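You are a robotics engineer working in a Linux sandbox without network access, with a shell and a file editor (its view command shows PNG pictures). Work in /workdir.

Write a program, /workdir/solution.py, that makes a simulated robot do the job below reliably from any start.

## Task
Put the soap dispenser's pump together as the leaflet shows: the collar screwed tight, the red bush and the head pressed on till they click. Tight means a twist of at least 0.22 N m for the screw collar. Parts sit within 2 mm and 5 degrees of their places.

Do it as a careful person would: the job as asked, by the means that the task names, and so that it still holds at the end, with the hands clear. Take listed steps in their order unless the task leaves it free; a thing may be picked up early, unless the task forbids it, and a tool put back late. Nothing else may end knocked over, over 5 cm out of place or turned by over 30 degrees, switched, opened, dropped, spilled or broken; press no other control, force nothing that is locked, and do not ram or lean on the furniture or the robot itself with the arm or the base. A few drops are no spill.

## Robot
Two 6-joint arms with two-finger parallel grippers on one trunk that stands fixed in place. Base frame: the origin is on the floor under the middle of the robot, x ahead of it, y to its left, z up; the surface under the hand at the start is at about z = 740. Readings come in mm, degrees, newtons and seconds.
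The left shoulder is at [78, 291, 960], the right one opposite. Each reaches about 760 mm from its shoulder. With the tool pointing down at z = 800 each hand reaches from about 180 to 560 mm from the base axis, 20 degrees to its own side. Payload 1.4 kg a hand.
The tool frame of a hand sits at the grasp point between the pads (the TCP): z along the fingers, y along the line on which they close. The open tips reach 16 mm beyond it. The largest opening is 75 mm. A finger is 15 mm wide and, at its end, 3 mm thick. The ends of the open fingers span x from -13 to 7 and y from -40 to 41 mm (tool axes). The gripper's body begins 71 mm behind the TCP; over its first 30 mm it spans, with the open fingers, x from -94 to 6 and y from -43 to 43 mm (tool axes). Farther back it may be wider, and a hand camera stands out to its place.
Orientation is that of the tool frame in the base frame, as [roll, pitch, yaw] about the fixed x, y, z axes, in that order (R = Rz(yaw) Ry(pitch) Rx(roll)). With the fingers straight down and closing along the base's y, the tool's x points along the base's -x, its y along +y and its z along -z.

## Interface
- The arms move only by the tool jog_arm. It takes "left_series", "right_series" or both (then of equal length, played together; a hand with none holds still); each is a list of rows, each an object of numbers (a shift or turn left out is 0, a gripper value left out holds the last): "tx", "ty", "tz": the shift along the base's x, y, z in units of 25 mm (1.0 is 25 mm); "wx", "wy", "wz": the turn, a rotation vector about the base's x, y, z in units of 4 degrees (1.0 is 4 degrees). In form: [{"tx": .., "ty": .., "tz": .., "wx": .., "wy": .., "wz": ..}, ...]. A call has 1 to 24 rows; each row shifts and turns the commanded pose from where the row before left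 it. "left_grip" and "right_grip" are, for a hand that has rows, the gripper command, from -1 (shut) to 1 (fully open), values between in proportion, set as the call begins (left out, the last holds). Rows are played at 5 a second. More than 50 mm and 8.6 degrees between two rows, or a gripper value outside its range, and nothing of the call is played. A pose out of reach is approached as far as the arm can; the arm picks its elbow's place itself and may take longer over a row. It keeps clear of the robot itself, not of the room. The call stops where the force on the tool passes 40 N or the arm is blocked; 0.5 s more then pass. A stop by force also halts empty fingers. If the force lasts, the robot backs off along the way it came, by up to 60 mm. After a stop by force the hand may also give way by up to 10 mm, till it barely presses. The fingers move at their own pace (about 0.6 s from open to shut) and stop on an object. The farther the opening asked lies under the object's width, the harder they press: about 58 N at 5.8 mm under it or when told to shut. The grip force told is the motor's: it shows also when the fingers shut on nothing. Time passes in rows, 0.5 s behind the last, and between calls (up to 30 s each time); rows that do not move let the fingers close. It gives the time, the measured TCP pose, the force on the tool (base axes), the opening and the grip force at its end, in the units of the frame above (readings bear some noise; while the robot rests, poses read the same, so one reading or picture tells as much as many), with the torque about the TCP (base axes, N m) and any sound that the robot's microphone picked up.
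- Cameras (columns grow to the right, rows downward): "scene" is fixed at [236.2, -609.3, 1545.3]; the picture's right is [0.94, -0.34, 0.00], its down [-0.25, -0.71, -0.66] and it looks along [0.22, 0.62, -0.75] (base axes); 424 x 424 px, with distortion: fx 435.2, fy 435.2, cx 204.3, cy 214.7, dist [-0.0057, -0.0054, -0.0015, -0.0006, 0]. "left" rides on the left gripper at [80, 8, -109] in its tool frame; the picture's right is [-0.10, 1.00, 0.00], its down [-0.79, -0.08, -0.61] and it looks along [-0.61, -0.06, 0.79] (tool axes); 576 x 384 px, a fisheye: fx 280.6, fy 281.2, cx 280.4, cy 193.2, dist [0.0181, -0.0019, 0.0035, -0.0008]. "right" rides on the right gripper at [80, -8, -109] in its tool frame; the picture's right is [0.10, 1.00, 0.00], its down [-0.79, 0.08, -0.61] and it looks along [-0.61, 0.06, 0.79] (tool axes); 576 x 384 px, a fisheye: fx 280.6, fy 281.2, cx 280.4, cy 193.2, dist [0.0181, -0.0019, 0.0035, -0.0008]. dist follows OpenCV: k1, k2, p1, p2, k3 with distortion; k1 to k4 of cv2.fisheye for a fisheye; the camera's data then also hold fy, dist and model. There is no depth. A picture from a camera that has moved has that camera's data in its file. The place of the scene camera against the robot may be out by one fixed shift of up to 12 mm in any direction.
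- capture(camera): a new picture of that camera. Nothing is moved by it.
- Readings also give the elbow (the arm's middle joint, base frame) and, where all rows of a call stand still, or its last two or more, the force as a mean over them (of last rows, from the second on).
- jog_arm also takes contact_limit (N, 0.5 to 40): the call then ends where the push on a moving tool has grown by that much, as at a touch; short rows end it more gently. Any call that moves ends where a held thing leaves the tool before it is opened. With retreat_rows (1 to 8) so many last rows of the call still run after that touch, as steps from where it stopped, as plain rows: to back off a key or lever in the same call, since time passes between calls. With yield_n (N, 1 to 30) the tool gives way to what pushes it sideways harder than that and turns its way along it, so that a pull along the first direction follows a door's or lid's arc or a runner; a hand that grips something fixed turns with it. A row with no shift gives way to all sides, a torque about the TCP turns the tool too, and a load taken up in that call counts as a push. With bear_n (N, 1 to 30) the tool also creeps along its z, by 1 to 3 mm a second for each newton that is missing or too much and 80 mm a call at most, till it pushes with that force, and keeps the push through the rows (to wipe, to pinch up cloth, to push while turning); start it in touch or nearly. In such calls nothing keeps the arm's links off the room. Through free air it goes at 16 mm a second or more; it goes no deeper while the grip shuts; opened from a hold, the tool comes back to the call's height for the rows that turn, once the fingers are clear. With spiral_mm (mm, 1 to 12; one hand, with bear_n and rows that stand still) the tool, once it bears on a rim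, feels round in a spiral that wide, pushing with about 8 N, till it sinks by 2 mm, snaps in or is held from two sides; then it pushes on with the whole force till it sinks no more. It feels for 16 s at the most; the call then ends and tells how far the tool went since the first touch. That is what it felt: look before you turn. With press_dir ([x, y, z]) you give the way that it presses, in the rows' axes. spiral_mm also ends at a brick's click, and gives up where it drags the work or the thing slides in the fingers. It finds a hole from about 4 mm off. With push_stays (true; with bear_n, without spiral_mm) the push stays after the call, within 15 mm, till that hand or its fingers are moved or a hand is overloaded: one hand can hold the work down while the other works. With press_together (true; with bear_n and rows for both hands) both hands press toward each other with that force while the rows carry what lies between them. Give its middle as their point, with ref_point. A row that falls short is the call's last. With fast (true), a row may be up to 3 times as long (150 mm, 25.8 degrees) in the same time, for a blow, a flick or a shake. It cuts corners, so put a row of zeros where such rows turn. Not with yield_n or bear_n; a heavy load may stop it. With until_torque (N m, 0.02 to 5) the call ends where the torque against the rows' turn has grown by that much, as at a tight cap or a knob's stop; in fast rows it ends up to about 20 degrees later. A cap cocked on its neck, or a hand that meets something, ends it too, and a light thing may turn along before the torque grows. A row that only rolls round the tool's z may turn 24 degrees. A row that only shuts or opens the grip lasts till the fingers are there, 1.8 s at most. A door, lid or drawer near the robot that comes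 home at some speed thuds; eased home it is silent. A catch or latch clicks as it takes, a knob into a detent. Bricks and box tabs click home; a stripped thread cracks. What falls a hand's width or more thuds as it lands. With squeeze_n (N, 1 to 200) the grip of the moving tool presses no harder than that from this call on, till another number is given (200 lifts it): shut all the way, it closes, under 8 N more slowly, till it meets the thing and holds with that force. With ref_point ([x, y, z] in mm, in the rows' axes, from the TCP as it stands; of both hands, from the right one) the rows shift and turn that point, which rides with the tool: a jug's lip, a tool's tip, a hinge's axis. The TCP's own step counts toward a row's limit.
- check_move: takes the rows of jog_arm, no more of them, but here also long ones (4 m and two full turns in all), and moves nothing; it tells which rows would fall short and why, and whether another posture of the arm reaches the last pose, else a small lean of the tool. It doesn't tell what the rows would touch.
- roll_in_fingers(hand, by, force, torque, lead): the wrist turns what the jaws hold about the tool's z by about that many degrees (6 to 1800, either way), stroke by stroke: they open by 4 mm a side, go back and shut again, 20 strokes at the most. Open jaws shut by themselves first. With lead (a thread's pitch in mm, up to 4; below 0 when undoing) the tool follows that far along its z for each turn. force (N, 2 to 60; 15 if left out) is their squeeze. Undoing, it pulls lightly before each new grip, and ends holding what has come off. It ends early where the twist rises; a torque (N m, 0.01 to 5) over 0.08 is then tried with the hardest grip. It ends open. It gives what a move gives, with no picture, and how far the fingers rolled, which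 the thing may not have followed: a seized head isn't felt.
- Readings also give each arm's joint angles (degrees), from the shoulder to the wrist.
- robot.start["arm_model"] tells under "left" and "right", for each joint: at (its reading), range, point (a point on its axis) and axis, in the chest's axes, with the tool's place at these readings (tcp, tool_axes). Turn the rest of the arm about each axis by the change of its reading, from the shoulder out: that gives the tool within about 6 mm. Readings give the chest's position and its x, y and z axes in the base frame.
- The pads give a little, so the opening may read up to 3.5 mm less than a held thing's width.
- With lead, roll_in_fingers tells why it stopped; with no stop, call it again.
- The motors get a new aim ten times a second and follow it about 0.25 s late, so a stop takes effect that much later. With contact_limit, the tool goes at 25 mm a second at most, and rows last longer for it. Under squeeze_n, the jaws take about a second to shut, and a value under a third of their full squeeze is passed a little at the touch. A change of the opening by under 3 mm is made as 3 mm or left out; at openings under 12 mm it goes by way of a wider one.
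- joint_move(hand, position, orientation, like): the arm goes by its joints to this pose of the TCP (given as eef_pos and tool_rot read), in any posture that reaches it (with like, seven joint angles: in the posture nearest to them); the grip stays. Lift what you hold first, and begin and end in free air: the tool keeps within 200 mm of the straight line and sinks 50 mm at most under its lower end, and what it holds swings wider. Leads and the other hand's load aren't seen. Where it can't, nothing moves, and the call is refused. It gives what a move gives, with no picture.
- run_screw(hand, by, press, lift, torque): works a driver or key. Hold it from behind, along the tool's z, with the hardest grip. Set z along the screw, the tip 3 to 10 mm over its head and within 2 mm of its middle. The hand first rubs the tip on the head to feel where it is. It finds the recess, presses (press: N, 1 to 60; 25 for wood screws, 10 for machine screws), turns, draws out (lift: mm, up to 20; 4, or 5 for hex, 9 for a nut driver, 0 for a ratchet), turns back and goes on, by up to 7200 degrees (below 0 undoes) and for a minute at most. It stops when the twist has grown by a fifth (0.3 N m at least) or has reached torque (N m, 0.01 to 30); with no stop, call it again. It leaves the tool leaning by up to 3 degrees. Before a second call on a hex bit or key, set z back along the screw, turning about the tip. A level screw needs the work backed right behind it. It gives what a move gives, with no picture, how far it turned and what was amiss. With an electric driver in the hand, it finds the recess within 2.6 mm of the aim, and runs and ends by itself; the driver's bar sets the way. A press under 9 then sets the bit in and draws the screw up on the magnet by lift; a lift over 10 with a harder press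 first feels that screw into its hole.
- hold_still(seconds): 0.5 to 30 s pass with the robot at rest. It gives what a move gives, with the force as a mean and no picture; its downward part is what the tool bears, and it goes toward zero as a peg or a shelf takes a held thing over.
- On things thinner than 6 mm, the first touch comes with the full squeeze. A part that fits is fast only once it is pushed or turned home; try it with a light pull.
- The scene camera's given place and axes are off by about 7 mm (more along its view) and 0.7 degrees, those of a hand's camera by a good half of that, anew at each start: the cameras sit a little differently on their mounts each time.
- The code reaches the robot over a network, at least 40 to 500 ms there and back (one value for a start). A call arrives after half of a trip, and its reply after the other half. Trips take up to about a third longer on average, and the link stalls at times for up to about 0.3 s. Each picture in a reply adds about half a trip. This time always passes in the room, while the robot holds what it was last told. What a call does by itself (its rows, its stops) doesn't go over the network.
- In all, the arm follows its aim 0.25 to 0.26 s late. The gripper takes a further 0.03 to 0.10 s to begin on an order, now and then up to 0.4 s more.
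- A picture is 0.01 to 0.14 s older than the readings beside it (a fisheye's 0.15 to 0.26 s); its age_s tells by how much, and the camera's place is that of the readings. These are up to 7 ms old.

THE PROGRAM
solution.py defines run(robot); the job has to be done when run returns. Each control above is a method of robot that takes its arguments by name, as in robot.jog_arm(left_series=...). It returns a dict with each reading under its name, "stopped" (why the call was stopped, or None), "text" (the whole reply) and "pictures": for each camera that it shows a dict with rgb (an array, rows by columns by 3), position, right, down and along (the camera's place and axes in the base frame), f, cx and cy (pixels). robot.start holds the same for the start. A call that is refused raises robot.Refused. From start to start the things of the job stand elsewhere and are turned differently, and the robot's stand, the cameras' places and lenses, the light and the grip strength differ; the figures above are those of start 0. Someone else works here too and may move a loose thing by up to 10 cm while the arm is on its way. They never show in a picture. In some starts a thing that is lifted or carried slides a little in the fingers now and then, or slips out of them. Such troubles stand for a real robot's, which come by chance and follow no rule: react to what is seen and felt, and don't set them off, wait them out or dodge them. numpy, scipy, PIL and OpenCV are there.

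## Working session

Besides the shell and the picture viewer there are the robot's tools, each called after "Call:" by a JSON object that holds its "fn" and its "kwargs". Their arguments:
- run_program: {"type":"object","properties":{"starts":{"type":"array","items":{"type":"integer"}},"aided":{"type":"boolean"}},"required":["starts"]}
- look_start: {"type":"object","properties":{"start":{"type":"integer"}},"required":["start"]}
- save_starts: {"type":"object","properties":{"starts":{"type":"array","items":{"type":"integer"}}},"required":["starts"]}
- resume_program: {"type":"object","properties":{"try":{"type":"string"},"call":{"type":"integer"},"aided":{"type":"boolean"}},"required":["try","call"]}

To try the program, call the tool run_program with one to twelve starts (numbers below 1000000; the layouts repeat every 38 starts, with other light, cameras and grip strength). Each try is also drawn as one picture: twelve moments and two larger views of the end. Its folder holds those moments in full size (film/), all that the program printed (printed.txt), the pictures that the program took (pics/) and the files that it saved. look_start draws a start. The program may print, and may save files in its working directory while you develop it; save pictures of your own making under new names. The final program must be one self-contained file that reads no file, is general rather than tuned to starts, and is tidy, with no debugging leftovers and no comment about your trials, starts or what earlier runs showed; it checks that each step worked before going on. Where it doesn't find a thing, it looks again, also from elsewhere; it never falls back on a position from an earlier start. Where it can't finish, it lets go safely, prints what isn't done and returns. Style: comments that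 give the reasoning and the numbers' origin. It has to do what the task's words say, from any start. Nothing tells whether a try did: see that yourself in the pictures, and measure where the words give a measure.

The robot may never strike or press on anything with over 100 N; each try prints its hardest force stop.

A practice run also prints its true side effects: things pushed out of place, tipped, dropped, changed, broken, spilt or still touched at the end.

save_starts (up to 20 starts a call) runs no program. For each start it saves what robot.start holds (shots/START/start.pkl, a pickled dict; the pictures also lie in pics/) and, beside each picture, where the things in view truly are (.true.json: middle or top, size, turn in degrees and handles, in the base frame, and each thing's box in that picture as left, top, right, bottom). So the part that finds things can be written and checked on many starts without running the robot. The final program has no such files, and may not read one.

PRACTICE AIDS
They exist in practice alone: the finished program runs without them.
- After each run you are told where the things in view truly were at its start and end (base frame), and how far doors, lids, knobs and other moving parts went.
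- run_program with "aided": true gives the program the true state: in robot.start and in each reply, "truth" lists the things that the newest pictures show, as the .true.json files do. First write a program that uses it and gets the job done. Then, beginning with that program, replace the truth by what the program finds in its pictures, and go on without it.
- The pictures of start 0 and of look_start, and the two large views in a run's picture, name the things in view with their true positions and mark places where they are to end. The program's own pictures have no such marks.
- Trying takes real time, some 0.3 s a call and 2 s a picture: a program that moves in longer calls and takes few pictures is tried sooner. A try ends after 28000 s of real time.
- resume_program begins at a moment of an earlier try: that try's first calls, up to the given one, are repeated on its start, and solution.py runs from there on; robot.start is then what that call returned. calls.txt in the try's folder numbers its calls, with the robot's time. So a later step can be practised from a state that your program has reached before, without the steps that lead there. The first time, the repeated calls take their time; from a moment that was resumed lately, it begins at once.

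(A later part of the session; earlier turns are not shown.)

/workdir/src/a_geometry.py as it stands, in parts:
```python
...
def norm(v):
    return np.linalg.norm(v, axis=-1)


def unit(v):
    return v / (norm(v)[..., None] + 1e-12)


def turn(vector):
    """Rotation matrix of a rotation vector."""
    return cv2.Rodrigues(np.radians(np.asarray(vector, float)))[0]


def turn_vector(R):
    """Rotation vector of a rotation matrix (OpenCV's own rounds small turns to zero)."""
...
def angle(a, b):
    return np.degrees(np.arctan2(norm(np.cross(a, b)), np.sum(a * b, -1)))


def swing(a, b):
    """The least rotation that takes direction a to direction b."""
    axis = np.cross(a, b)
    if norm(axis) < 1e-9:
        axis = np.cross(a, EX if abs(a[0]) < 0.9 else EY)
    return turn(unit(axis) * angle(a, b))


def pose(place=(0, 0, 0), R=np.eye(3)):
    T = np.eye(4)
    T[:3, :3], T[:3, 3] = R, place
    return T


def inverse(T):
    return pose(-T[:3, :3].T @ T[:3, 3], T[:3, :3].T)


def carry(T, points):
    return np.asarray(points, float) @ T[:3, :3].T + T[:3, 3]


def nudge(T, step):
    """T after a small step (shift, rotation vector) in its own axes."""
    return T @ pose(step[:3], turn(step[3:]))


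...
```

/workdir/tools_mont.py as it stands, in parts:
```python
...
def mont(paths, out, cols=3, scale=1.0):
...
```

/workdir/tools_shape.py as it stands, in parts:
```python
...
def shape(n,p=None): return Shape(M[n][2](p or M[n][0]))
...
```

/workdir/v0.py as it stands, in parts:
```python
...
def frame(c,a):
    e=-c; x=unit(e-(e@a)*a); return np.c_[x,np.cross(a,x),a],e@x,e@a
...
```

```bash
cd /workdir && cat > src/b_solids.py <<'EOF'


# ======================================================================================
# Solids: what a body of known shape looks like from a given eye, and what it hides.
# ======================================================================================

# An outline is a table with one row per point: its place, the edge's direction, the way
# out of the body (zero on a crease, which has the body on both sides), and the length of
# edge that the point stands for.
PLACE, ALONG, OUTWARD, LENGTH = slice(0, 3), slice(3, 6), slice(6, 9), 9
SKIN = 0.3          # a sight line has to go this deep into a body to count as blocked


class Solid:
    """Subclasses fill `edges`: place, direction, the two face normals, length, convexity."""

    def sharp_outline(self, eye):
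        place, along, first, second, length, convex = self.edges
        sight = eye - place
        faces = np.sum(first * sight, 1) > 0, np.sum(second * sight, 1) > 0
        rim = (faces[0] ^ faces[1]) & convex
        crease = faces[0] & faces[1] & (np.sum(first * second, 1) < 0.8)
        return np.c_[place, along, (first + second) * rim[:, None], length][rim | crease]

    def outline(self, eye):
        return self.sharp_outline(eye)


class Round(Solid):
    """A body turned about z.  The profile (radius, height) runs counter-clockwise."""

    CELLS = 8       # cells per mm of the table that says what lies inside

    def __init__(self, colour, profile, at=(0, 0, 0)):
        self.colour, self.at = colour, np.array(at, float)
        self.profile = V = np.array(profile, float)
        self.sides = np.roll(V, -1, 0) - V
        self.normals = unit(self.sides[:, ::-1] * [1, -1])
        self.low, self.high, self.radius = V[:, 1].min(), V[:, 1].max(), V[:, 0].max()
        rows = []
        for i, (r, z) in enumerate(V):
            count = int(2 * np.pi * r / 0.6)
            a = (np.arange(count) + 0.5) * 2 * np.pi / max(count, 1)
            out, one = np.c_[np.cos(a), np.sin(a), 0 * a], np.ones(count)
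            m, n = self.normals[i - 1], self.normals[i]
            rows.append((self.at + r * out + z * EZ, np.cross(EZ, out), m[0] * out + m[1] * EZ,
                         n[0] * out + n[1] * EZ, 0.6 * one, (m[0] * n[1] > m[1] * n[0]) & (one > 0)))
        self.edges = [np.concatenate(column) for column in zip(*rows)]
        cells = np.zeros((int((self.high - self.low + 2) * self.CELLS),
                          int((self.radius + 1) * self.CELLS)), np.uint8)
        corners = (V - [0, self.low - 1]) * self.CELLS * 16
        cv2.fillPoly(cells, [corners.round().astype(np.int32)], 1, shift=4)
        self.cells = cv2.erode(cells, np.ones((2 * round(SKIN * self.CELLS) + 1,) * 2, np.uint8)) > 0

    def outline(self, eye):
        """The sharp edges, and the two lines where the sight grazes each outer wall."""
        rows = [self.sharp_outline(eye)]
        e = eye - self.at
        for (r, z), side, n in zip(self.profile, self.sides, self.normals):
            cosine = (r - n[1] * (e[2] - z) / n[0]) / (norm(e[:2]) + 1e-9) if n[0] > 1e-3 else 2
            if abs(cosine) >= 1:
                continue
            count = max(1, int(norm(side) / 0.6))
            share = (np.arange(count)[:, None] + 0.5) / count
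            for a in np.arctan2(e[1], e[0]) + np.arccos(cosine) * np.array([1, -1]):
                out = np.array([np.cos(a), np.sin(a), 0])
                along = side[0] * out + side[1] * EZ
                rest = np.r_[unit(along), n[0] * out + n[1] * EZ, norm(side) / count]
                rows.append(np.c_[self.at + r * out + z * EZ + share * along, np.tile(rest, (count, 1))])
        return np.vstack(rows)

    def blocks(self, points, eye):
        """Which of the points this body hides: the sight lines are walked through its hull."""
        P, D = points - self.at, unit(eye - points)
        a, b = np.sum(D[:, :2] ** 2, 1) + 1e-9, np.sum(P[:, :2] * D[:, :2], 1)
        root = np.sqrt(np.maximum(b * b - a * (np.sum(P[:, :2] ** 2, 1) - self.radius ** 2), 0))
        ends = np.sort((np.array([[self.low], [self.high]]) - P[:, 2]) / (D[:, 2] + 1e-9), 0)
        near = np.maximum(np.maximum((-b - root) / a, ends[0]), 0)
        far = np.minimum(np.minimum((root - b) / a, ends[1]), norm(eye - points))
        hit = far > near
        if hit.any():
            span = (far - near)[hit]
            steps = near[hit, None] + span[:, None] * np.linspace(0, 1, int(span.max() / 0.8) + 3)
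            Q = P[hit, None] + D[hit, None] * steps[..., None]
            i = ((Q[..., 2] - self.low + 1) * self.CELLS + 0.5).astype(int)
            j = (np.hypot(Q[..., 0], Q[..., 1]) * self.CELLS + 0.5).astype(int)
            hit[hit] = self.cells[i, j].any(1)
        return hit

    def distance(self, points):
        """How far the points lie outside the cylinder round the body."""
        P = points - self.at
        d = np.stack([norm(P[..., :2]) - self.radius,
                      np.maximum(self.low - P[..., 2], P[..., 2] - self.high)], -1)
        return norm(np.maximum(d, 0)) + np.minimum(d.max(-1), 0)


class Block(Solid):
    """The convex hull of some corners."""

    def __init__(self, colour, corners, spacing=1.0):
        self.colour, self.corners = colour, np.array(corners, float)
        hull = ConvexHull(self.corners)
        self.planes = np.unique(hull.equations.round(6), axis=0)
        rows = []
        for i, (triangle, neighbours) in enumerate(zip(hull.simplices, hull.neighbors)):
            for k, j in enumerate(neighbours):
                first, second = hull.equations[[i, j], :3]
                if i < j and first @ second < 0.9999:
                    a, b = self.corners[np.delete(triangle, k)]
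                    count = max(1, int(norm(b - a) / spacing))
                    share = (np.arange(count)[:, None] + 0.5) / count
                    rest = unit(b - a), first, second, norm(b - a) / count, True
                    rows.append([a + share * (b - a)] + [np.repeat([v], count, 0) for v in rest])
        self.edges = [np.concatenate(column) for column in zip(*rows)]

    def blocks(self, points, eye, skin=SKIN):
        start = points @ self.planes[:, :3].T + self.planes[:, 3] + skin
        end = self.planes[:, :3] @ eye + self.planes[:, 3] + skin
        crossing = start / (start - end + 1e-12)
        enters = np.where(start > 0, np.where(end > 0, 2, crossing), 0).max(1)
        leaves = np.where((start <= 0) & (end > 0), crossing, 1).min(1)
        return enters < leaves

    def distance(self, points):
        return (points @ self.planes[:, :3].T + self.planes[:, 3]).max(-1)


def box(colour, xs, ys, zs, spacing=1.0):
    return Block(colour, [(x, y, z) for x in xs for y in ys for z in zs], spacing)


def cup(colour, outer, inner, low, high, at=(0, 0, 0)):
    return Round(colour, [(inner, low), (outer, low), (outer, high), (inner, high)], at)


def hidden(points, eye, bodies):
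    """Which points the bodies [(solids, pose)] hide from the eye."""
    out = np.zeros(len(points), bool)
    for solids, T in bodies:
        back = inverse(T)
        P, e = carry(back, points), carry(back, eye)
        for solid in solids:
            out |= solid.blocks(P, e)
    return out
EOF
cat > tools_dev.py <<'EOF'
import sys, glob, types, pickle, numpy as np, cv2
def source(upto='zz'):
    return ''.join(open(f).read() for f in sorted(glob.glob('/workdir/src/*.py')) if f.split('/')[-1][:len(upto)]<=upto)
def load(g,upto='zz'):
    for f in sorted(glob.glob('/workdir/src/*.py')):
        if f.split('/')[-1][:len(upto)]<=upto: exec(compile(open(f).read(),f,'exec'),g)
np.set_printoptions(suppress=True,linewidth=200,precision=2)
EOF
```

```text
(no output)
```

```bash
cd /workdir && cat > src/c_parts.py <<'EOF'


# ======================================================================================
# The things of the job.
# ======================================================================================
DIM = dict(
    ring=dict(R=16.5, H=10, zf=6, rs=12.6, c=1.0, zc=2., ri=11.4),
    barrel=dict(R=15, H=80, r=10.15, ri=8.6, z1=68.7, z2=71.6, c=1., zc=2.),
    tube=dict(R=8, H=70, z=60, r=3, ri=6.5),
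    ball=dict(R=6),
    spring=dict(R=8.3, H=36),
    piston=dict(R=8.4, H=67, z=11, r=4.2, c=.8, ct=1.2),
    bush=dict(R=10.5, H=15, z=6.5, rs=8.6, ri=5.1, c=.8),
    collar=dict(R=20.5, H=22.6, ri=11.4, t=3),
    head=dict(R=16, H=25, z=15.5, r=7.9, L=42, w0=6, w1=4, a0=16, a1=17, b0=24, b1=22),
    bottle=dict(R=30, H=142, z1=101, z2=121, r=16, ri=13.3, l1=25, l2=85, c=1.),
    long=dict(rs=7, rp=11.5, hp=19, rr=17, hr=19, rg=4, hg=22),
    short=dict(rb=13, ra=5.5, ha=17, rg=4, hg=32, rh=11, hh=20),
)
def make(name, **over):
    p = type('P', (), {**DIM[name], **over})
    if name == 'ring':
        return [Round('orange', [(p.ri, 0), (p.rs - p.c, 0), (p.rs, p.zc), (p.rs, p.zf), (p.R, p.zf), (p.R, p.H), (p.ri, p.H)])]
    if name == 'barrel':
        return [Round('white', [(4, 0), (p.r - p.c, 0), (p.r, p.zc), (p.r, p.z1), (p.R, p.z1), (p.R, p.z2), (p.r, p.z2), (p.r, p.H), (p.ri, p.H), (p.ri, 6), (4, 2)])]
    if name == 'tube':
        return [Round('yellow', [(0, 0), (p.r, 0), (p.r, p.z), (p.R, p.z), (p.R, p.H), (p.ri, p.H), (2, p.H - 6), (0, p.H - 6)])]
    if name == 'ball':
        return [Round('blue', [(p.R * np.sin(a), p.R * (1 - np.cos(a))) for a in np.linspace(0, np.pi, 19)])]
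    if name == 'spring':
        return [Round('steel', [(0, 0), (p.R, 0), (p.R, p.H), (0, p.H)])]
    if name == 'piston':
        return [Round('grey', [(0, 0), (p.R - p.c, 0), (p.R, p.c), (p.R, p.z - p.c), (p.R - p.c, p.z), (p.r, p.z), (p.r, p.H - p.ct), (p.r - p.ct, p.H), (0, p.H)])]
    if name == 'bush':
        return [Round('crimson', [(p.ri + 1, 0), (p.rs - p.c, 0), (p.rs, p.c), (p.rs, p.z), (p.R, p.z), (p.R, p.H), (p.ri, p.H), (p.ri, 1)])]
    if name == 'collar':
        return [Round('teal', [(17.5, 0), (p.R, 0), (p.R, p.H), (p.ri, p.H), (p.ri, p.H - p.t), (17.5, p.H - p.t)])]
    if name == 'head':
        return [Round('teal', [(5, 0), (p.r, 0), (p.r, p.z), (p.R, p.z), (p.R, p.H), (0, p.H), (0, 12), (5, 12)]),
                Block('teal', [(s * w, y, z) for s in (1, -1) for w, y, z in ((p.w0, 13, p.a0), (p.w0, 13, p.b0), (p.w1, p.L, p.a1), (p.w1, p.L, p.b1))])]
    if name == 'bottle':
        return [Round('green', [(0, 0), (p.R - p.c, 0), (p.R, p.c), (p.R, p.l1), (0, p.l1)]),
                Round('teal', [(0, p.l1), (p.R + .1, p.l1), (p.R + .1, p.l2), (0, p.l2)]),
                Round('green', [(0, p.l2), (p.R, p.l2), (p.R, p.z1), (p.r, p.z2), (p.r, p.H), (p.ri, p.H), (p.ri, 100), (0, 100)])]
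    if name == 'long':
        return [box('wood', (-160, 160), (-45, 45), (0, 12), 2), cup('wood', p.rs, 4, 12, 74, (128, 0, 0)), cup('wood', p.rp, p.rp - 2.5, 12, p.hp, (64, 0, 0)),
                cup('wood', p.rr, p.rr - 2.5, 12, p.hr), cup('wood', p.rg, 0, 12, p.hg, (-64, 0, 0))]
    if name == 'short':
        return [box('wood', (-128, 128), (-45, 45), (0, 12), 2), cup('wood', p.rb, p.rb - 2.5, 12, 62, (-96, 0, 0)), cup('wood', p.ra, p.ra - 2, 12, p.ha, (-32, 0, 0)),
                cup('wood', p.rg, 0, 12, p.hg, (32, 0, 0)), cup('wood', p.rh, p.rh - 2.5, 12, p.hh, (96, 0, 0))]
SHAPES = {name: make(name) for name in DIM}
EOF
cat > src/d_view.py <<'EOF'


# ======================================================================================
# Pictures, and fitting a known shape to one.
# ======================================================================================

def ramp(x, zero, one):
    return np.clip((x - zero) / (one - zero), 0, 1)


class View:
    """A hand camera's picture, scaled so that the grey table reads 100 in every channel."""

    def __init__(self, picture, table_grey):
        self.rgb = (picture['rgb'] * (100 / np.asarray(table_grey))).astype(np.float32)
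        self.focal = np.array([picture['f'], picture['fy']])
        self.centre = np.array([picture['cx'], picture['cy']])
        self.bend = np.r_[np.asarray(picture['dist'])[::-1], 1]
        self.maps = {}

    def pixel(self, points):
        off = norm(points[..., :2]) + 1e-9
        theta = np.arctan2(off, points[..., 2])
        scale = theta * np.polyval(self.bend, theta ** 2) / off
        return self.centre + self.focal * points[..., :2] * scale[..., None]

    def ray(self, pixels):
        m = (np.asarray(pixels, float) - self.centre) / self.focal
        theta = bent = norm(m) + 1e-9
        for _ in range(5):
            theta = bent / np.polyval(self.bend, theta ** 2)
        return np.concatenate([m * (np.sin(theta) / bent)[..., None], np.cos(theta)[..., None]], -1)

    def shows(self, pixels, border=4):
        """Inside the frame and the lens's circle."""
        size = np.array(self.rgb.shape[1::-1])
        return (((pixels > border) & (pixels < size - 1 - border)).all(-1)
                & (norm(pixels - self.centre) < 285 - border))

    def likeness(self, colour):
        return np.ones(self.rgb.shape[:2], np.float32)


def sample(image, pixels, how=cv2.INTER_LINEAR):
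    return cv2.remap(image, pixels.astype(np.float32), None, how, borderMode=cv2.BORDER_REPLICATE)


class Outline:
    """The points of a body's outline that a view shows, about `spacing` pixels apart.
    T is the body's pose and `others` lists (solids, pose), all in the camera's frame."""

    def __init__(self, view, solids, T, others=(), spacing=2.0):
        eye = inverse(T)[:3, 3]
        parts = [solid.outline(eye) for solid in solids]
        rows = np.vstack(parts)
        colours = np.repeat([solid.colour for solid in solids], [len(part) for part in parts])
        P = carry(T, rows[:, PLACE])
        length = rows[:, LENGTH] * norm(np.cross(rows[:, ALONG] @ T[:3, :3].T, unit(P)))
        covered = np.cumsum(length / norm(P) * view.focal[0] / spacing)
        keep = np.diff(covered.astype(int), prepend=0) > 0
        keep[keep] = ~hidden(P[keep], np.zeros(3), [(solids, T)])
        self.whole = keep.sum()
        keep[keep] = view.shows(view.pixel(P[keep])) & ~hidden(P[keep], np.zeros(3), others)
        self.view, self.rows, self.colours = view, rows[keep], colours[keep]
        self.on_rim = norm(self.rows[:, OUTWARD]) > 0
        self.count = keep.sum()

    def project(self, T):
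        """Pixels, their normals (out of the body), and how a nudge of T moves them that way."""
        view, local, R = self.view, self.rows[:, PLACE], T[:3, :3]
        P = carry(T, local)
        pixels = view.pixel(P)
        J = np.stack([view.pixel(P + 1e-3 * axis) - pixels for axis in R.T], -1) * 1e3
        along = unit(np.einsum('nij,nj->ni', J, self.rows[:, ALONG]))
        normals = along[:, ::-1] * [1, -1]
        outward = np.einsum('nij,nj->ni', J, self.rows[:, OUTWARD])
        normals *= np.where(np.sum(normals * outward, 1) < 0, -1, 1)[:, None]
        by_shift = np.einsum('ni,nij->nj', normals, J)
        return pixels, normals, np.c_[by_shift, np.radians(np.cross(local, by_shift))]

    def likeness(self, pixels):
        """How well the pixels (one row per point) match the colour of each point's solid."""
        out = np.zeros(pixels.shape[:2], np.float32)
        for colour in set(self.colours):
            mine = self.colours == colour
            out[mine] = sample(self.view.likeness(colour), pixels[mine])
        return out

    def edges(self, pixels, normals, reach):
        """Edges in the picture across each point: their offsets, and how much each looks like ours."""
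        t = np.arange(-reach - 2, reach + 2.1, 0.5)
        line = pixels[:, None] + normals[:, None] * t[:, None]
        aside = (normals[:, ::-1] * [-1, 1])[:, None]
        rgb = sum(sample(self.view.rgb, line + k * aside, cv2.INTER_CUBIC) for k in (-1, 0, 1)) / 3
        step = norm(rgb[:, 2:] - rgb[:, :-2])
        before, here, after = step[:, 2:-4], step[:, 3:-3], step[:, 4:-2]
        offsets = t[4:-4] + 0.25 * np.clip((before - after) / np.minimum(before - 2 * here + after, -1e-6), -1, 1)
        like = self.likeness(line)
        colour = np.where(self.on_rim[:, None], like[:, :-8], np.minimum(like[:, :-8], like[:, 8:]))
        # Grain gives steps of up to 4 per pixel; a step of 8 counts half.
        worth = ((here >= before) & (here > after)) * here ** 2 / (here ** 2 + 8 ** 2)
        return offsets, worth * (0.1 + 0.9 * colour)

    def search(self, T, reach):
        """The shift in the picture, within `reach` pixels, that lays the outline best on edges."""
        pixels, normals, _ = self.project(T)
        stride = 1 if reach < 14 else 2
        t = np.arange(-(reach // stride), reach // stride + 1) * stride
        shifts = np.stack(np.meshgrid(t, t), -1).reshape(-1, 2)
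        at, n = pixels[:, None] + shifts, normals[:, None]
        aside = n[..., ::-1] * [-1, 1]
        soft = cv2.GaussianBlur(self.view.rgb, (0, 0), 0.8)
        across = norm(sample(soft, at + 1.2 * n) - sample(soft, at - 1.2 * n))
        along = norm(sample(soft, at + 1.2 * aside) - sample(soft, at - 1.2 * aside))
        score = np.maximum(across - along, 0) / (across + 12) * (0.1 + 0.9 * self.likeness(at - 2 * n))
        score = score.mean(0) * (1 - 0.15 * (norm(shifts) / reach) ** 2)
        return shifts[score.argmax()], pixels.mean(0), score.max()


class Fit:
    """A body's pose in a view, from a guess with covariance `doubt` (in the body's own axes).

    Gives the pose T, the information (inverse covariance) that the picture alone holds on it,
    the number of outline points seen and the share of them that lie on an edge."""

    def __init__(self, view, solids, guess, doubt, others=(), reach=0):
        self.T, self.share, self.count = guess, 0.0, 0
        prior = np.linalg.inv(doubt)
        if reach > 2:
            outline = Outline(view, solids, guess, others, 4.0)
            if outline.count < 4:
                return
            shift, middle, _ = outline.search(guess, int(reach))
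            pixels, normals, J = outline.project(guess)
            self.T = nudge(guess, np.linalg.solve(J.T @ J + prior, J.T @ (normals @ shift)))
        for k, blur in enumerate((2.5, 2.0, 1.6, 1.3, 1.0, 0.8, 0.7, 0.6, 0.6)):
            if k % 3 == 0:
                outline = Outline(view, solids, self.T, others)
                if outline.count < 8:
                    return
            pixels, normals, J = outline.project(self.T)
            offsets, worth = outline.edges(pixels, normals, 5)
            worth = worth * np.exp(-0.5 * (offsets / blur) ** 2)
            total = worth.sum(1)
            miss = np.sum(worth * offsets, 1) / (total + 1e-9)
            weight = total / (total + 0.15) / 0.5 ** 2
            self.info, self.pull = J.T @ (J * weight[:, None]), J.T @ (weight * miss)
            step = np.linalg.solve(self.info + prior, self.pull - prior @ gap(guess, self.T))
            self.T, self.pull = nudge(self.T, step), self.pull - self.info @ step
        self.outline, self.count, self.share = outline, outline.count, np.mean(total / (total + 0.15))
        self.miss, self.weight = miss, weight
EOF
cat >> tools_dev.py <<'EOF'
NAMES={'soap dispenser':'bottle','seal ring':'ring','pump barrel':'barrel','dip tube':'tube','valve ball':'ball','pump spring':'spring','pump piston':'piston','guide bush':'bush','screw collar':'collar','pump head':'head','leaflet':'leaflet'}
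def tname(t): return NAMES.get(t['name']) or {320:'long',256:'short'}.get(int(t['size'][0]),t['name'])
HEIGHT=dict(bottle=142,ring=10,barrel=80,tube=70,ball=12,spring=36,piston=67,bush=15,collar=23,head=26,long=74,short=62,leaflet=265)
def tpose(t):
    "upright things only"
    a=np.radians(t['yaw']); T=np.eye(4); T[:2,:2]=[[np.cos(a),-np.sin(a)],[np.sin(a),np.cos(a)]]
    T[:3,3]=[*t['centre'][:2],t['foot_top_z'][0]]
    if tname(t)=='head': T[:3,3]-=T[:3,1]*13
    if tname(t)=='barrel': T[:3,3]-=T[:3,0]*1
    return T
def campose(pic):
    U,_,V=np.linalg.svd(np.c_[pic['right'],pic['down'],pic['along']]); T=np.eye(4); T[:3,:3]=U@V; T[:3,3]=pic['position']; return T
def show(view,marks,zoom=3,crop=None,gamma=.7,rot=True):
    "marks: list of (pixels,colour)"
    im=(255*np.clip(view.rgb[:,:,::-1]/220,0,1)**gamma).astype(np.uint8); lo=np.zeros(2,int)
    if crop is not None:
        U=np.vstack([m[0] for m in marks]); lo=np.maximum(U.min(0)-crop,0).astype(int); hi=(U.max(0)+crop).astype(int); im=im[lo[1]:hi[1],lo[0]:hi[0]]
    if zoom>20: zoom=max(1,zoom/max(im.shape[:2]))
    im=cv2.resize(im,None,fx=zoom,fy=zoom,interpolation=cv2.INTER_CUBIC)
    for U,c in marks:
        for u in (U-lo+.5)*zoom-.5: cv2.circle(im,(int(round(u[0])),int(round(u[1]))),1 if zoom>2.5 else 0,c,-1)
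    return cv2.rotate(im,cv2.ROTATE_180) if rot else im
EOF
cat > tmp/t1.py <<'EOF'
import sys; sys.path.insert(0,'/workdir')
from tools_dev import *; load(globals()); from tools_mont import mont
import time
L=pickle.load(open('runs/006_start4/log.pkl','rb'))
ims=[]
for k,names in ((0,['tube','long','piston']),(2,['piston','long']),(4,['ring']),(5,['collar']),(6,['bottle']),(9,['ball','short']),(10,['bush']),(12,['barrel','head','short'])):
    l=L[k]; v=View(l['pic'],[100,100,100]); C=campose(l['pic']); TT={tname(t):inverse(C)@tpose(t) for t in l['truth']}
    marks=[]
    for n in names:
        t0=time.time()
        f=Fit(v,SHAPES[n],TT[n],np.diag([8,8,8,3,3,3.])**2,[],30)
        print(k,n,f.count,round(f.share,2),gap(TT[n],f.T),round(time.time()-t0,3))
        marks.append((f.outline.project(f.T)[0],(0,255,0)))
    ims.append(show(v,marks,450,10))
mont(ims,'tmp/a.png',4)
EOF
python3 tmp/t1.py
```

```text
0 tube 191 0.48 [ 3.23 -2.22 -0.97 -3.82 -0.04  0.01] 0.069
0 long 699 0.41 [-2.8   2.69  6.73  0.04  1.46  0.33] 0.206
0 piston 219 0.6 [-0.39 -6.15  8.68  5.75  4.34  0.27] 0.063
2 piston 225 0.61 [-2.52 -7.22  4.61  5.82  4.1  -1.06] 0.067
2 long 983 0.42 [-0.53  0.96  3.32  0.42  0.98  0.3 ] 0.266
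4 ring 210 0.81 [-1.2  -2.59 -1.94  3.73  0.83  0.01] 0.059
5 collar 253 0.77 [ 4.99  1.13 -1.51 -3.45  1.41  3.98] 0.07
6 bottle 354 0.53 [-3.6  -9.02 -0.1  -4.89 -3.79  5.03] 0.107
9 ball 30 0.86 [-12.2    0.78  -5.01   0.11  -0.27  -0.  ] 0.032
9 short 522 0.69 [ 9.9   1.51 -3.24 -0.09 -1.5  -1.57] 0.15
10 bush 129 0.74 [-5.66 -2.63  0.65 -2.41  1.73  0.  ] 0.049
12 barrel 336 0.79 [ 1.07  2.54  2.75 -1.4   1.62 -0.06] 0.088
12 head 187 0.33 [-12.76  -1.04   2.5   -0.16   8.03  -2.2 ] 0.061
12 short 58 0.63 [-0.72  1.57 -0.44  0.82  0.3  -0.67] 0.053
```

View /workdir/tmp/a.png

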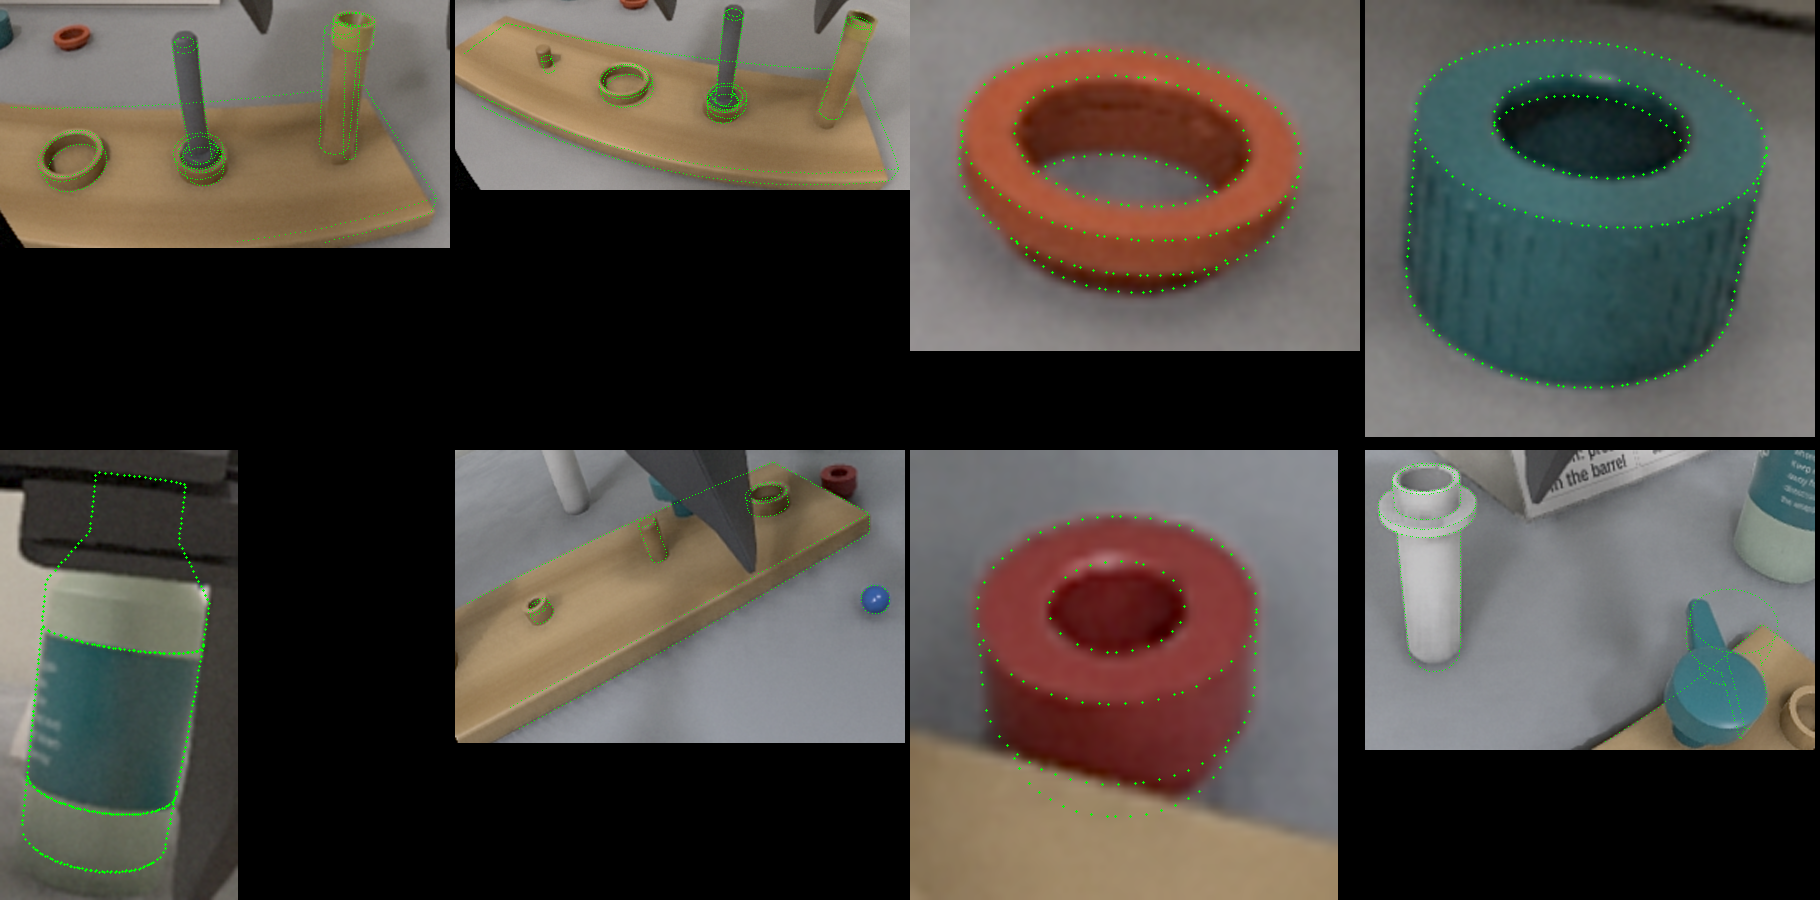

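```bash
cd /workdir && cat > tmp/t2.py <<'EOF'
import sys; sys.path.insert(0,'/workdir')
from tools_dev import *; load(globals()); from tools_mont import mont
from scipy.spatial.transform import Rotation as Rot
def toolpose(r,h): return pose(r[h+'_eef_pos'],Rot.from_euler('xyz',r[h+'_tool_rot'],degrees=True).as_matrix())
np.set_printoptions(precision=4)
for s in (4,8,16):
    L=pickle.load(open(f'runs/009_start{s}/log.pkl','rb'))
    for h in ('left','right'):
        M=np.array([inverse(toolpose(l['r'],h))@campose(l['pic']) for l in L if l['cam']==h])
        print(s,h,M.mean(0)[:3,3],M.std(0)[:3,3],turn_vector(M.mean(0)[:3,:3]),M.mean(0)[:3,:3].T.ravel(),[L[0]['pic'][k] for k in ('f','fy','cx','cy')])
l=[l for l in L if l['tag']=='grip' and l['cam']=='right']
v=View(l[0]['pic'],[60,60,60]); cv2.imwrite('tmp/a.png',show(v,[],3,rot=False)[400:,200:1450])
EOF
python3 tmp/t2.py
```

```text
4 left [  79.3244    8.1832 -108.4761] [0.3771 0.7891 0.2758] [-28.4918 -31.3454  91.7349] [-0.0968  0.9953 -0.0006 -0.7868 -0.0769 -0.6123 -0.6095 -0.0588  0.7906] [280.6, 281.2, 280.4, 193.2]
4 right [  79.5343   -8.2865 -110.6609] [0.332  0.3052 0.2028] [-30.6123 -27.7169  81.0332] [ 0.0986  0.9951 -0.0001 -0.7866  0.0779 -0.6126 -0.6096  0.0605  0.7904] [280.6, 281.2, 280.4, 193.2]
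8 left [  80.9478    8.5972 -109.0922] [0.8034 0.5253 0.3756] [-28.5085 -31.3565  91.7307] [-0.0968  0.9953 -0.0006 -0.7867 -0.0769 -0.6126 -0.6098 -0.0588  0.7904] [280.6, 281.2, 280.4, 193.2]
8 right [  79.2446   -7.5009 -110.5291] [0.5288 0.3904 0.238 ] [-30.6086 -27.7227  81.0308] [ 0.0986  0.9951 -0.     -0.7866  0.0779 -0.6126 -0.6096  0.0604  0.7904] [280.6, 281.2, 280.4, 193.2]
16 left [  79.7618    8.7726 -108.7136] [0.6328 0.663  0.2597] [-28.4136 -31.3852  91.7581] [-0.0975  0.9952  0.0006 -0.7871 -0.0768 -0.612  -0.6091 -0.0601  0.7908] [280.6, 281.2, 280.4, 193.2]
16 right [  79.2975   -8.057  -110.4931] [0.2977 0.3824 0.241 ] [-30.529  -27.7115  81.1069] [ 0.0973  0.9953  0.0003 -0.7873  0.0772 -0.6117 -0.6088  0.0593  0.7911] [280.6, 281.2, 280.4, 193.2]
```

View /workdir/tmp/a.png

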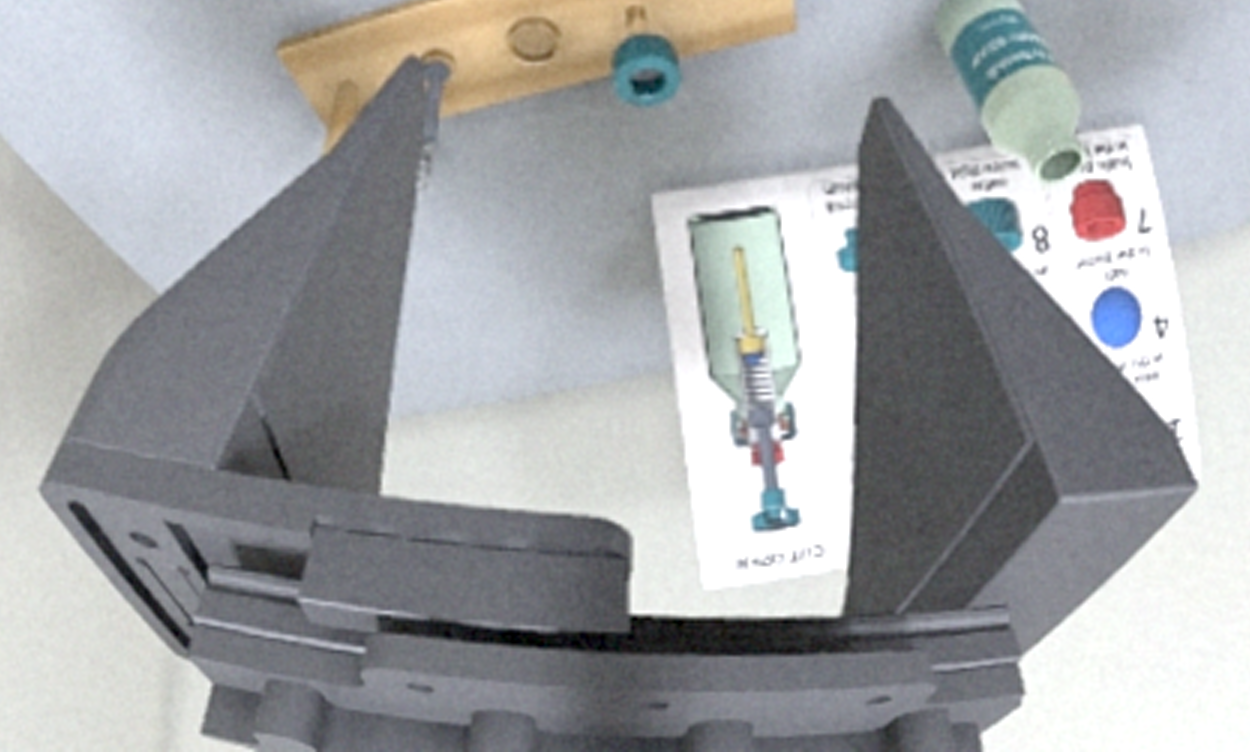

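```bash
cd /workdir && sed -i "s/if tname(t)=='head': T\[:3,3\]-=T\[:3,1\]\*13/if tname(t)=='head': T[:3,3]+=T[:3,1]*13; T[:3,:2]=np.c_[-T[:3,1],T[:3,0]]/" tools_dev.py && python3 - <<'EOF'
import re
s=open('src/c_parts.py').read()
s=s.replace("[(s * w, y, z) for s","[(y, s * w, z) for s").replace("l1=25, l2=85","l1=32, l2=86")
open('src/c_parts.py','w').write(s)
EOF
cat >> tools_dev.py <<'EOF'
def grey_of(pic,View):
    v=View(pic,[100,100,100]); C=campose(pic)
    g=np.array([(x,y,740.) for x in range(220,660,8) for y in range(-450,450,8)]); u=v.pixel((g-C[:3,3])@C[:3,:3]); u=u[v.shows(u)&(u[:,1]<150+np.abs(u[:,0]-280)*.4)].astype(int)
    c=v.rgb[u[:,1],u[:,0]]; m=np.median(c,0)
    for _ in range(3):
        r=np.log((c+1)/(m+1)); ok=(np.ptp(r,axis=1)<.12)&(abs(r.mean(1))<.4); m=np.median(c[ok],0)
    return m
EOF
cat > tmp/t3.py <<'EOF'
import sys; sys.path.insert(0,'/workdir')
from tools_dev import *; load(globals()); import json
S={}
for s in range(40):
    st=pickle.load(open(f'shots/{s}/start.pkl','rb'))
    for h in ('left','right'):
        pic=st['pictures'][h]; g=grey_of(pic,View); v=View(pic,g); C=campose(pic)
        if s<12: print(s,h,g)
        S.setdefault('black',[]).append(np.vstack([v.rgb[215:255,140:170].reshape(-1,3)[::30],v.rgb[225:265,355:390].reshape(-1,3)[::30]]))
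        for t in json.load(open(f'shots/{s}/pics/000_{h}.true.json'))['things']:
            n=tname(t)
            if 'box' not in t or t['tilt']>2 or n in('leaflet','spring'): continue
            T=inverse(C)@tpose(t); o=Outline(v,SHAPES[n],T)
            if o.count<10: continue
            u=o.project(T)[0]; b=np.array(t['box'],float).reshape(2,2)
            if n=='tube': u=u[o.rows[:,2]>59]
            if len(u)==0 or np.abs(np.ptp(u,axis=0)-(b[1]-b[0])).max()>4+.06*np.ptp(u): continue
            T=pose(R=swing(v.ray((u.min(0)+u.max(0))/2),v.ray(b.mean(0)-.5)))@T
            f=Fit(v,SHAPES[n],T,np.diag([2,2,2,2,2,2.])**2)
            if f.share<.45: continue
            u,nn,_=f.outline.project(f.T); ok=f.outline.on_rim&(f.weight>2.5)
            if n=='tube': ok&=f.outline.rows[:,2]>61
            if n=='piston': ok&=f.outline.rows[:,2]>20
            c=sample(v.rgb,(u-2*nn)[None])[0]
            for col in set(f.outline.colours): S.setdefault(col,[]).append(c[ok&(f.outline.colours==col)])
pickle.dump(S,open('tmp/colours.pkl','wb'))
EOF
python3 tmp/t3.py; cat > tmp/t4.py <<'EOF'
import pickle,numpy as np,cv2
np.set_printoptions(suppress=True,linewidth=200,precision=2)
S=pickle.load(open('tmp/colours.pkl','rb'))
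im=np.full((900,1500,3),255,np.uint8)
COL=dict(black=(0,0,0),orange=(0,100,255),white=(200,200,200),yellow=(0,220,220),blue=(255,0,0),grey=(110,80,110),crimson=(60,0,180),teal=(140,140,0),green=(0,200,0),wood=(40,100,140))
for k,v in S.items():
    c=np.vstack(v); c=c[np.random.permutation(len(c))[:2500]]; m=c.mean(1)
    a=(c[:,0]-(c[:,1]+c[:,2])/2)/(m+8); b=(c[:,1]-c[:,2])*.866/(m+8); hue=np.degrees(np.arctan2(b,a)); sat=np.hypot(a,b)
    h0=np.degrees(np.arctan2(b.mean(),a.mean())); hue=(hue-h0+180)%360-180+h0
    q=[2,10,50,90,98]; print(k,len(c),'hue',np.percentile(hue,q).round(),'sat',np.percentile(sat,q),'lum',np.percentile(m,q).round())
    for x,y,l,s in zip(a,b,m,sat): cv2.circle(im,(int(400+x*300),int(450-y*300)),1,COL[k],-1); cv2.circle(im,(int(1000+s*300),int(880-l*4)),1,COL[k],-1)
cv2.imwrite('tmp/a.png',im)
EOF
python3 tmp/t4.py
```

```text
0 left [113. 108. 109.]
0 right [128. 123. 124.]
1 left [124. 133. 135.]
1 right [120. 122. 126.]
2 left [122. 126. 127.]
2 right [117. 118. 120.]
3 left [119. 115. 119.]
3 right [100. 105. 114.]
4 left [ 96.  99. 105.]
4 right [108. 104. 103.]
5 left [84. 89. 99.]
5 right [100. 104. 116.]
6 left [129. 133. 140.]
6 right [115. 117. 120.]
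7 left [105. 105. 115.]
7 right [ 95.  97. 104.]
8 left [ 89.  97. 112.]
8 right [108. 120. 143.]
9 left [ 86.  93. 103.]
9 right [108. 116. 127.]
10 left [ 99. 105. 120.]
10 right [126. 130. 145.]
11 left [114. 116. 123.]
11 right [109. 114. 122.]
black 2500 hue [-58.  -2.  38.  77. 142.] sat [0.01 0.02 0.05 0.1  0.55] lum [22. 25. 37. 77. 98.]
teal 2500 hue [-280. -186. -175. -171. -168.] sat [0.1  0.21 0.48 0.61 0.66] lum [18. 32. 54. 72. 97.]
green 2500 hue [ 63.  75.  91. 115. 185.] sat [0.06 0.09 0.13 0.17 0.29] lum [ 42.  61.  94. 135. 161.]
orange 1752 hue [ 7.  9. 10. 12. 14.] sat [0.52 0.8  0.95 1.15 1.34] lum [15. 26. 47. 66. 77.]
white 2500 hue [21. 29. 38. 47. 58.] sat [0.03 0.04 0.07 0.12 0.19] lum [ 43.  65. 101. 143. 165.]
yellow 648 hue [43. 44. 45. 47. 48.] sat [0.31 0.47 0.59 0.66 0.71] lum [ 39.  55.  77.  98. 110.]
blue 158 hue [-139. -138. -137. -135. -134.] sat [0.6  0.63 0.75 0.85 0.91] lum [33. 52. 67. 85. 91.]
grey 1021 hue [-190. -154.  -69.   40.  104.] sat [0.01 0.01 0.04 0.09 0.13] lum [29. 34. 45. 57. 64.]
wood 2500 hue [28. 31. 33. 35. 41.] sat [0.12 0.42 0.5  0.63 0.77] lum [ 25.  39.  67.  94. 108.]
crimson 1415 hue [-2. -0.  1.  3.  8.] sat [0.56 0.83 1.06 1.21 1.42] lum [20. 26. 47. 66. 74.]
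```

View /workdir/tmp/a.png

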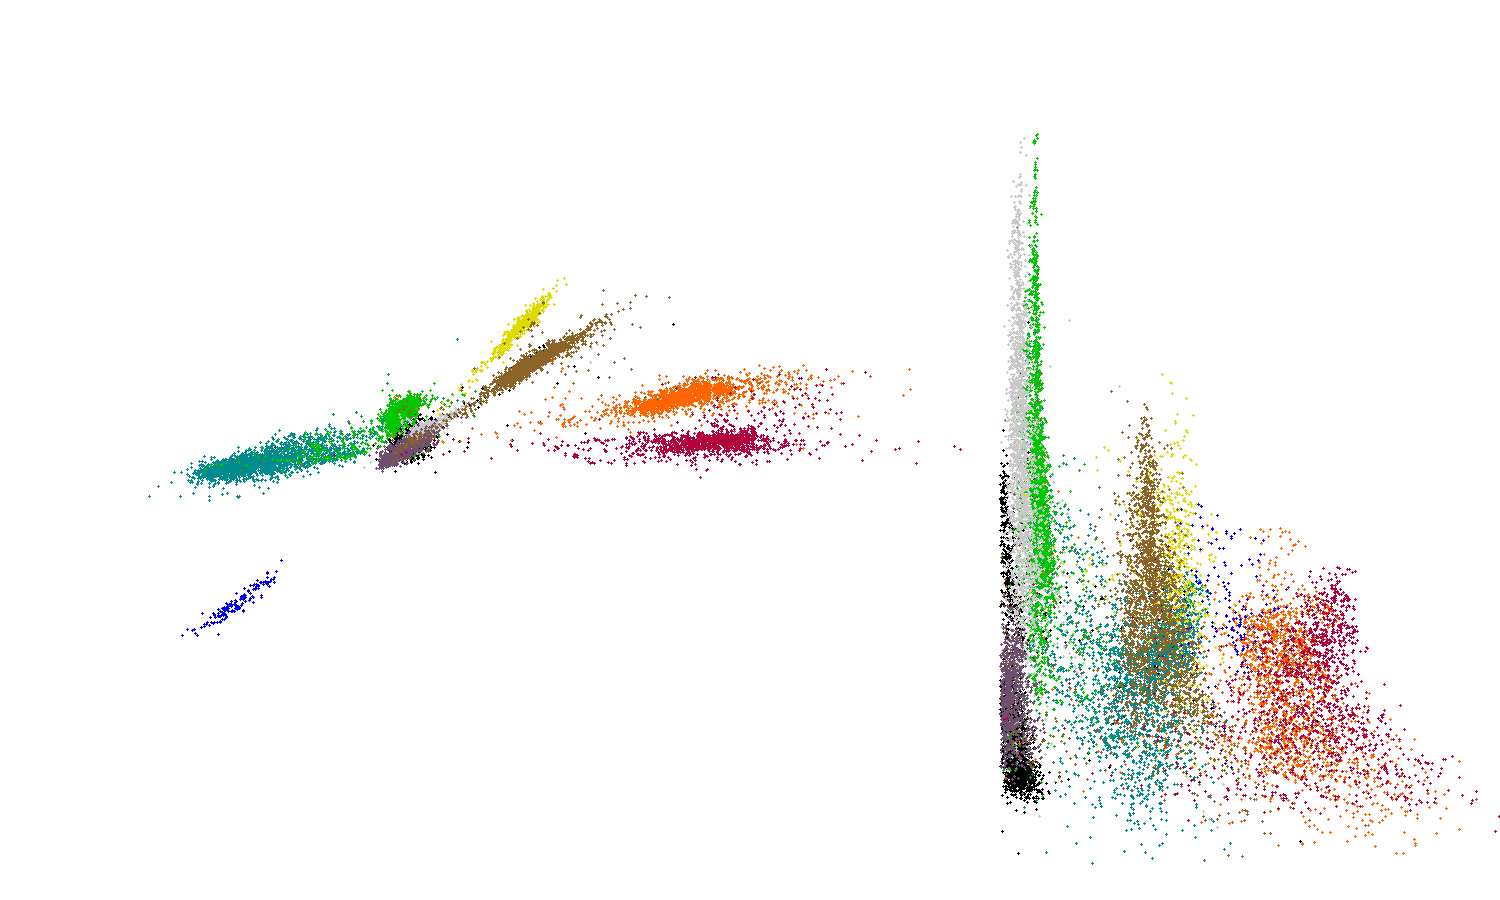

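```bash
cd /workdir && python3 - <<'EOF'
s=open('src/d_view.py').read()
s=s.replace('''    def likeness(self, colour):
        return np.ones(self.rgb.shape[:2], np.float32)
''','''    def likeness(self, colour):
        """For each pixel, 0 to 1: how well it matches a colour, in light or in shade."""
        if colour not in self.maps:
            strength = np.abs(self.chroma)
            if colour in HUES:
                hue, play, least = HUES[colour]
                turned = self.chroma * np.exp(-1j * np.radians(hue))
                like = (ramp(turned.real, 0.55 * least, least)
                        * ramp(np.abs(np.angle(turned, deg=True)), 1.7 * play, play))
            else:
                # Warm and cool light shift greys along the hue of 38 degrees; green lies across that.
                green = (self.chroma * np.exp(-1j * np.radians(128))).real
                dark, bright = GREYS[colour]
                like = (ramp(self.light, 0.7 * dark, dark) * ramp(self.light, 1.3 * bright, bright)
                        * ramp(strength, 0.35, 0.22)
                        * (ramp(green, 0.03, 0.07) if colour == 'green' else ramp(green, 0.1, 0.06)))
            self.maps[colour] = like.astype(np.float32)
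        return self.maps[colour]
''')
s=s.replace('''        self.maps = {}
''','''        self.light = self.rgb.mean(2)
        self.chroma = self.rgb @ np.exp(2j * np.pi * np.arange(3) / 3) / (self.light + 8)
        self.maps = {}
''')
s=s.replace('''def ramp(''','''# Colours as the hand cameras see them beside the grey table: hue, its play, and the least
# saturation; for the pale and dark ones, the range of brightness (the table has 100).
HUES = {'crimson': (1, 4, 0.55), 'orange': (10.5, 4, 0.55), 'wood': (33, 5, 0.35),
        'yellow': (45.5, 4.5, 0.35), 'teal': (184, 14, 0.22), 'blue': (223, 12, 0.4)}
GREYS = {'green': (30, 300), 'white': (50, 300), 'steel': (10, 300), 'grey': (25, 70), 'black': (1, 48)}


def ramp(''',1)
open('src/d_view.py','w').write(s)
EOF
cat > tmp/fing.py <<'EOF'
import sys; sys.path.insert(0,'/workdir')
from tools_dev import *; load(globals()); from tools_mont import mont
from scipy.spatial import cKDTree
MOUNT={'left':pose([80,8,-109],turn([-28.5,-31.35,91.73])),'right':pose([80,-8,-109],turn([-30.61,-27.72,81.03]))}
F=dict(xn=6.,xf0=-7.,t0=2.5,z1=-12.,t1=8.,xf2=-62.,y2=2.,z2=-47.,t2=25.,z3=-58.,t3=26.,y3=4.,xb=6.)
def finger(s,p):
    p=type('P',(),p); k=(16-p.z1)/(16-p.z2); xf1=p.xf0+k*(p.xf2-p.xf0); y1=k*p.y2
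    xn=lambda z:p.xn+(p.xb-p.xn)*(16-z)/74
    mid=[(xn(p.z1),y1,p.z1),(xn(p.z1),p.t1,p.z1),(xf1,y1,p.z1),(xf1,y1+2,p.z1)]
    A=[(p.xn,0,16),(p.xn,p.t0,16),(p.xf0,0,16),(p.xf0,2,16)]+mid
    B=mid+[(xn(p.z2),p.y2,p.z2),(xn(p.z2),p.t2,p.z2),(p.xf2,p.y2,p.z2),(p.xf2,p.y2+8,p.z2),(xn(p.z3),p.y3,p.z3),(xn(p.z3),p.t3,p.z3),(p.xf2-8,p.y3,p.z3),(p.xf2-8,p.y3+8,p.z3)]
    return [Block('black',np.array(V)*[1,s,1]) for V in (A,B)]
if __name__=='__main__':
    ims=[]
    for s in (4,8):
        L=pickle.load(open(f'runs/009_start{s}/log.pkl','rb'))
        for l in [l for l in L if l['tag']=='grip'][:4]:
            h=l['cam']; v=View(l['pic'],grey_of(l['pic'],View)); w=l['r'][h+'_grip_width']; marks=[]
            for sg in (1,-1):
                T=inverse(MOUNT[h])@pose([0,sg*w/2,0]); marks.append((Outline(v,finger(sg,F),T).project(T)[0],(0,255,0)))
            ims.append(show(v,marks,1.3,rot=False)[130:,60:680])
    mont(ims,'tmp/a.png',2)
EOF
python3 tmp/fing.py
```

```text
(no output)
```

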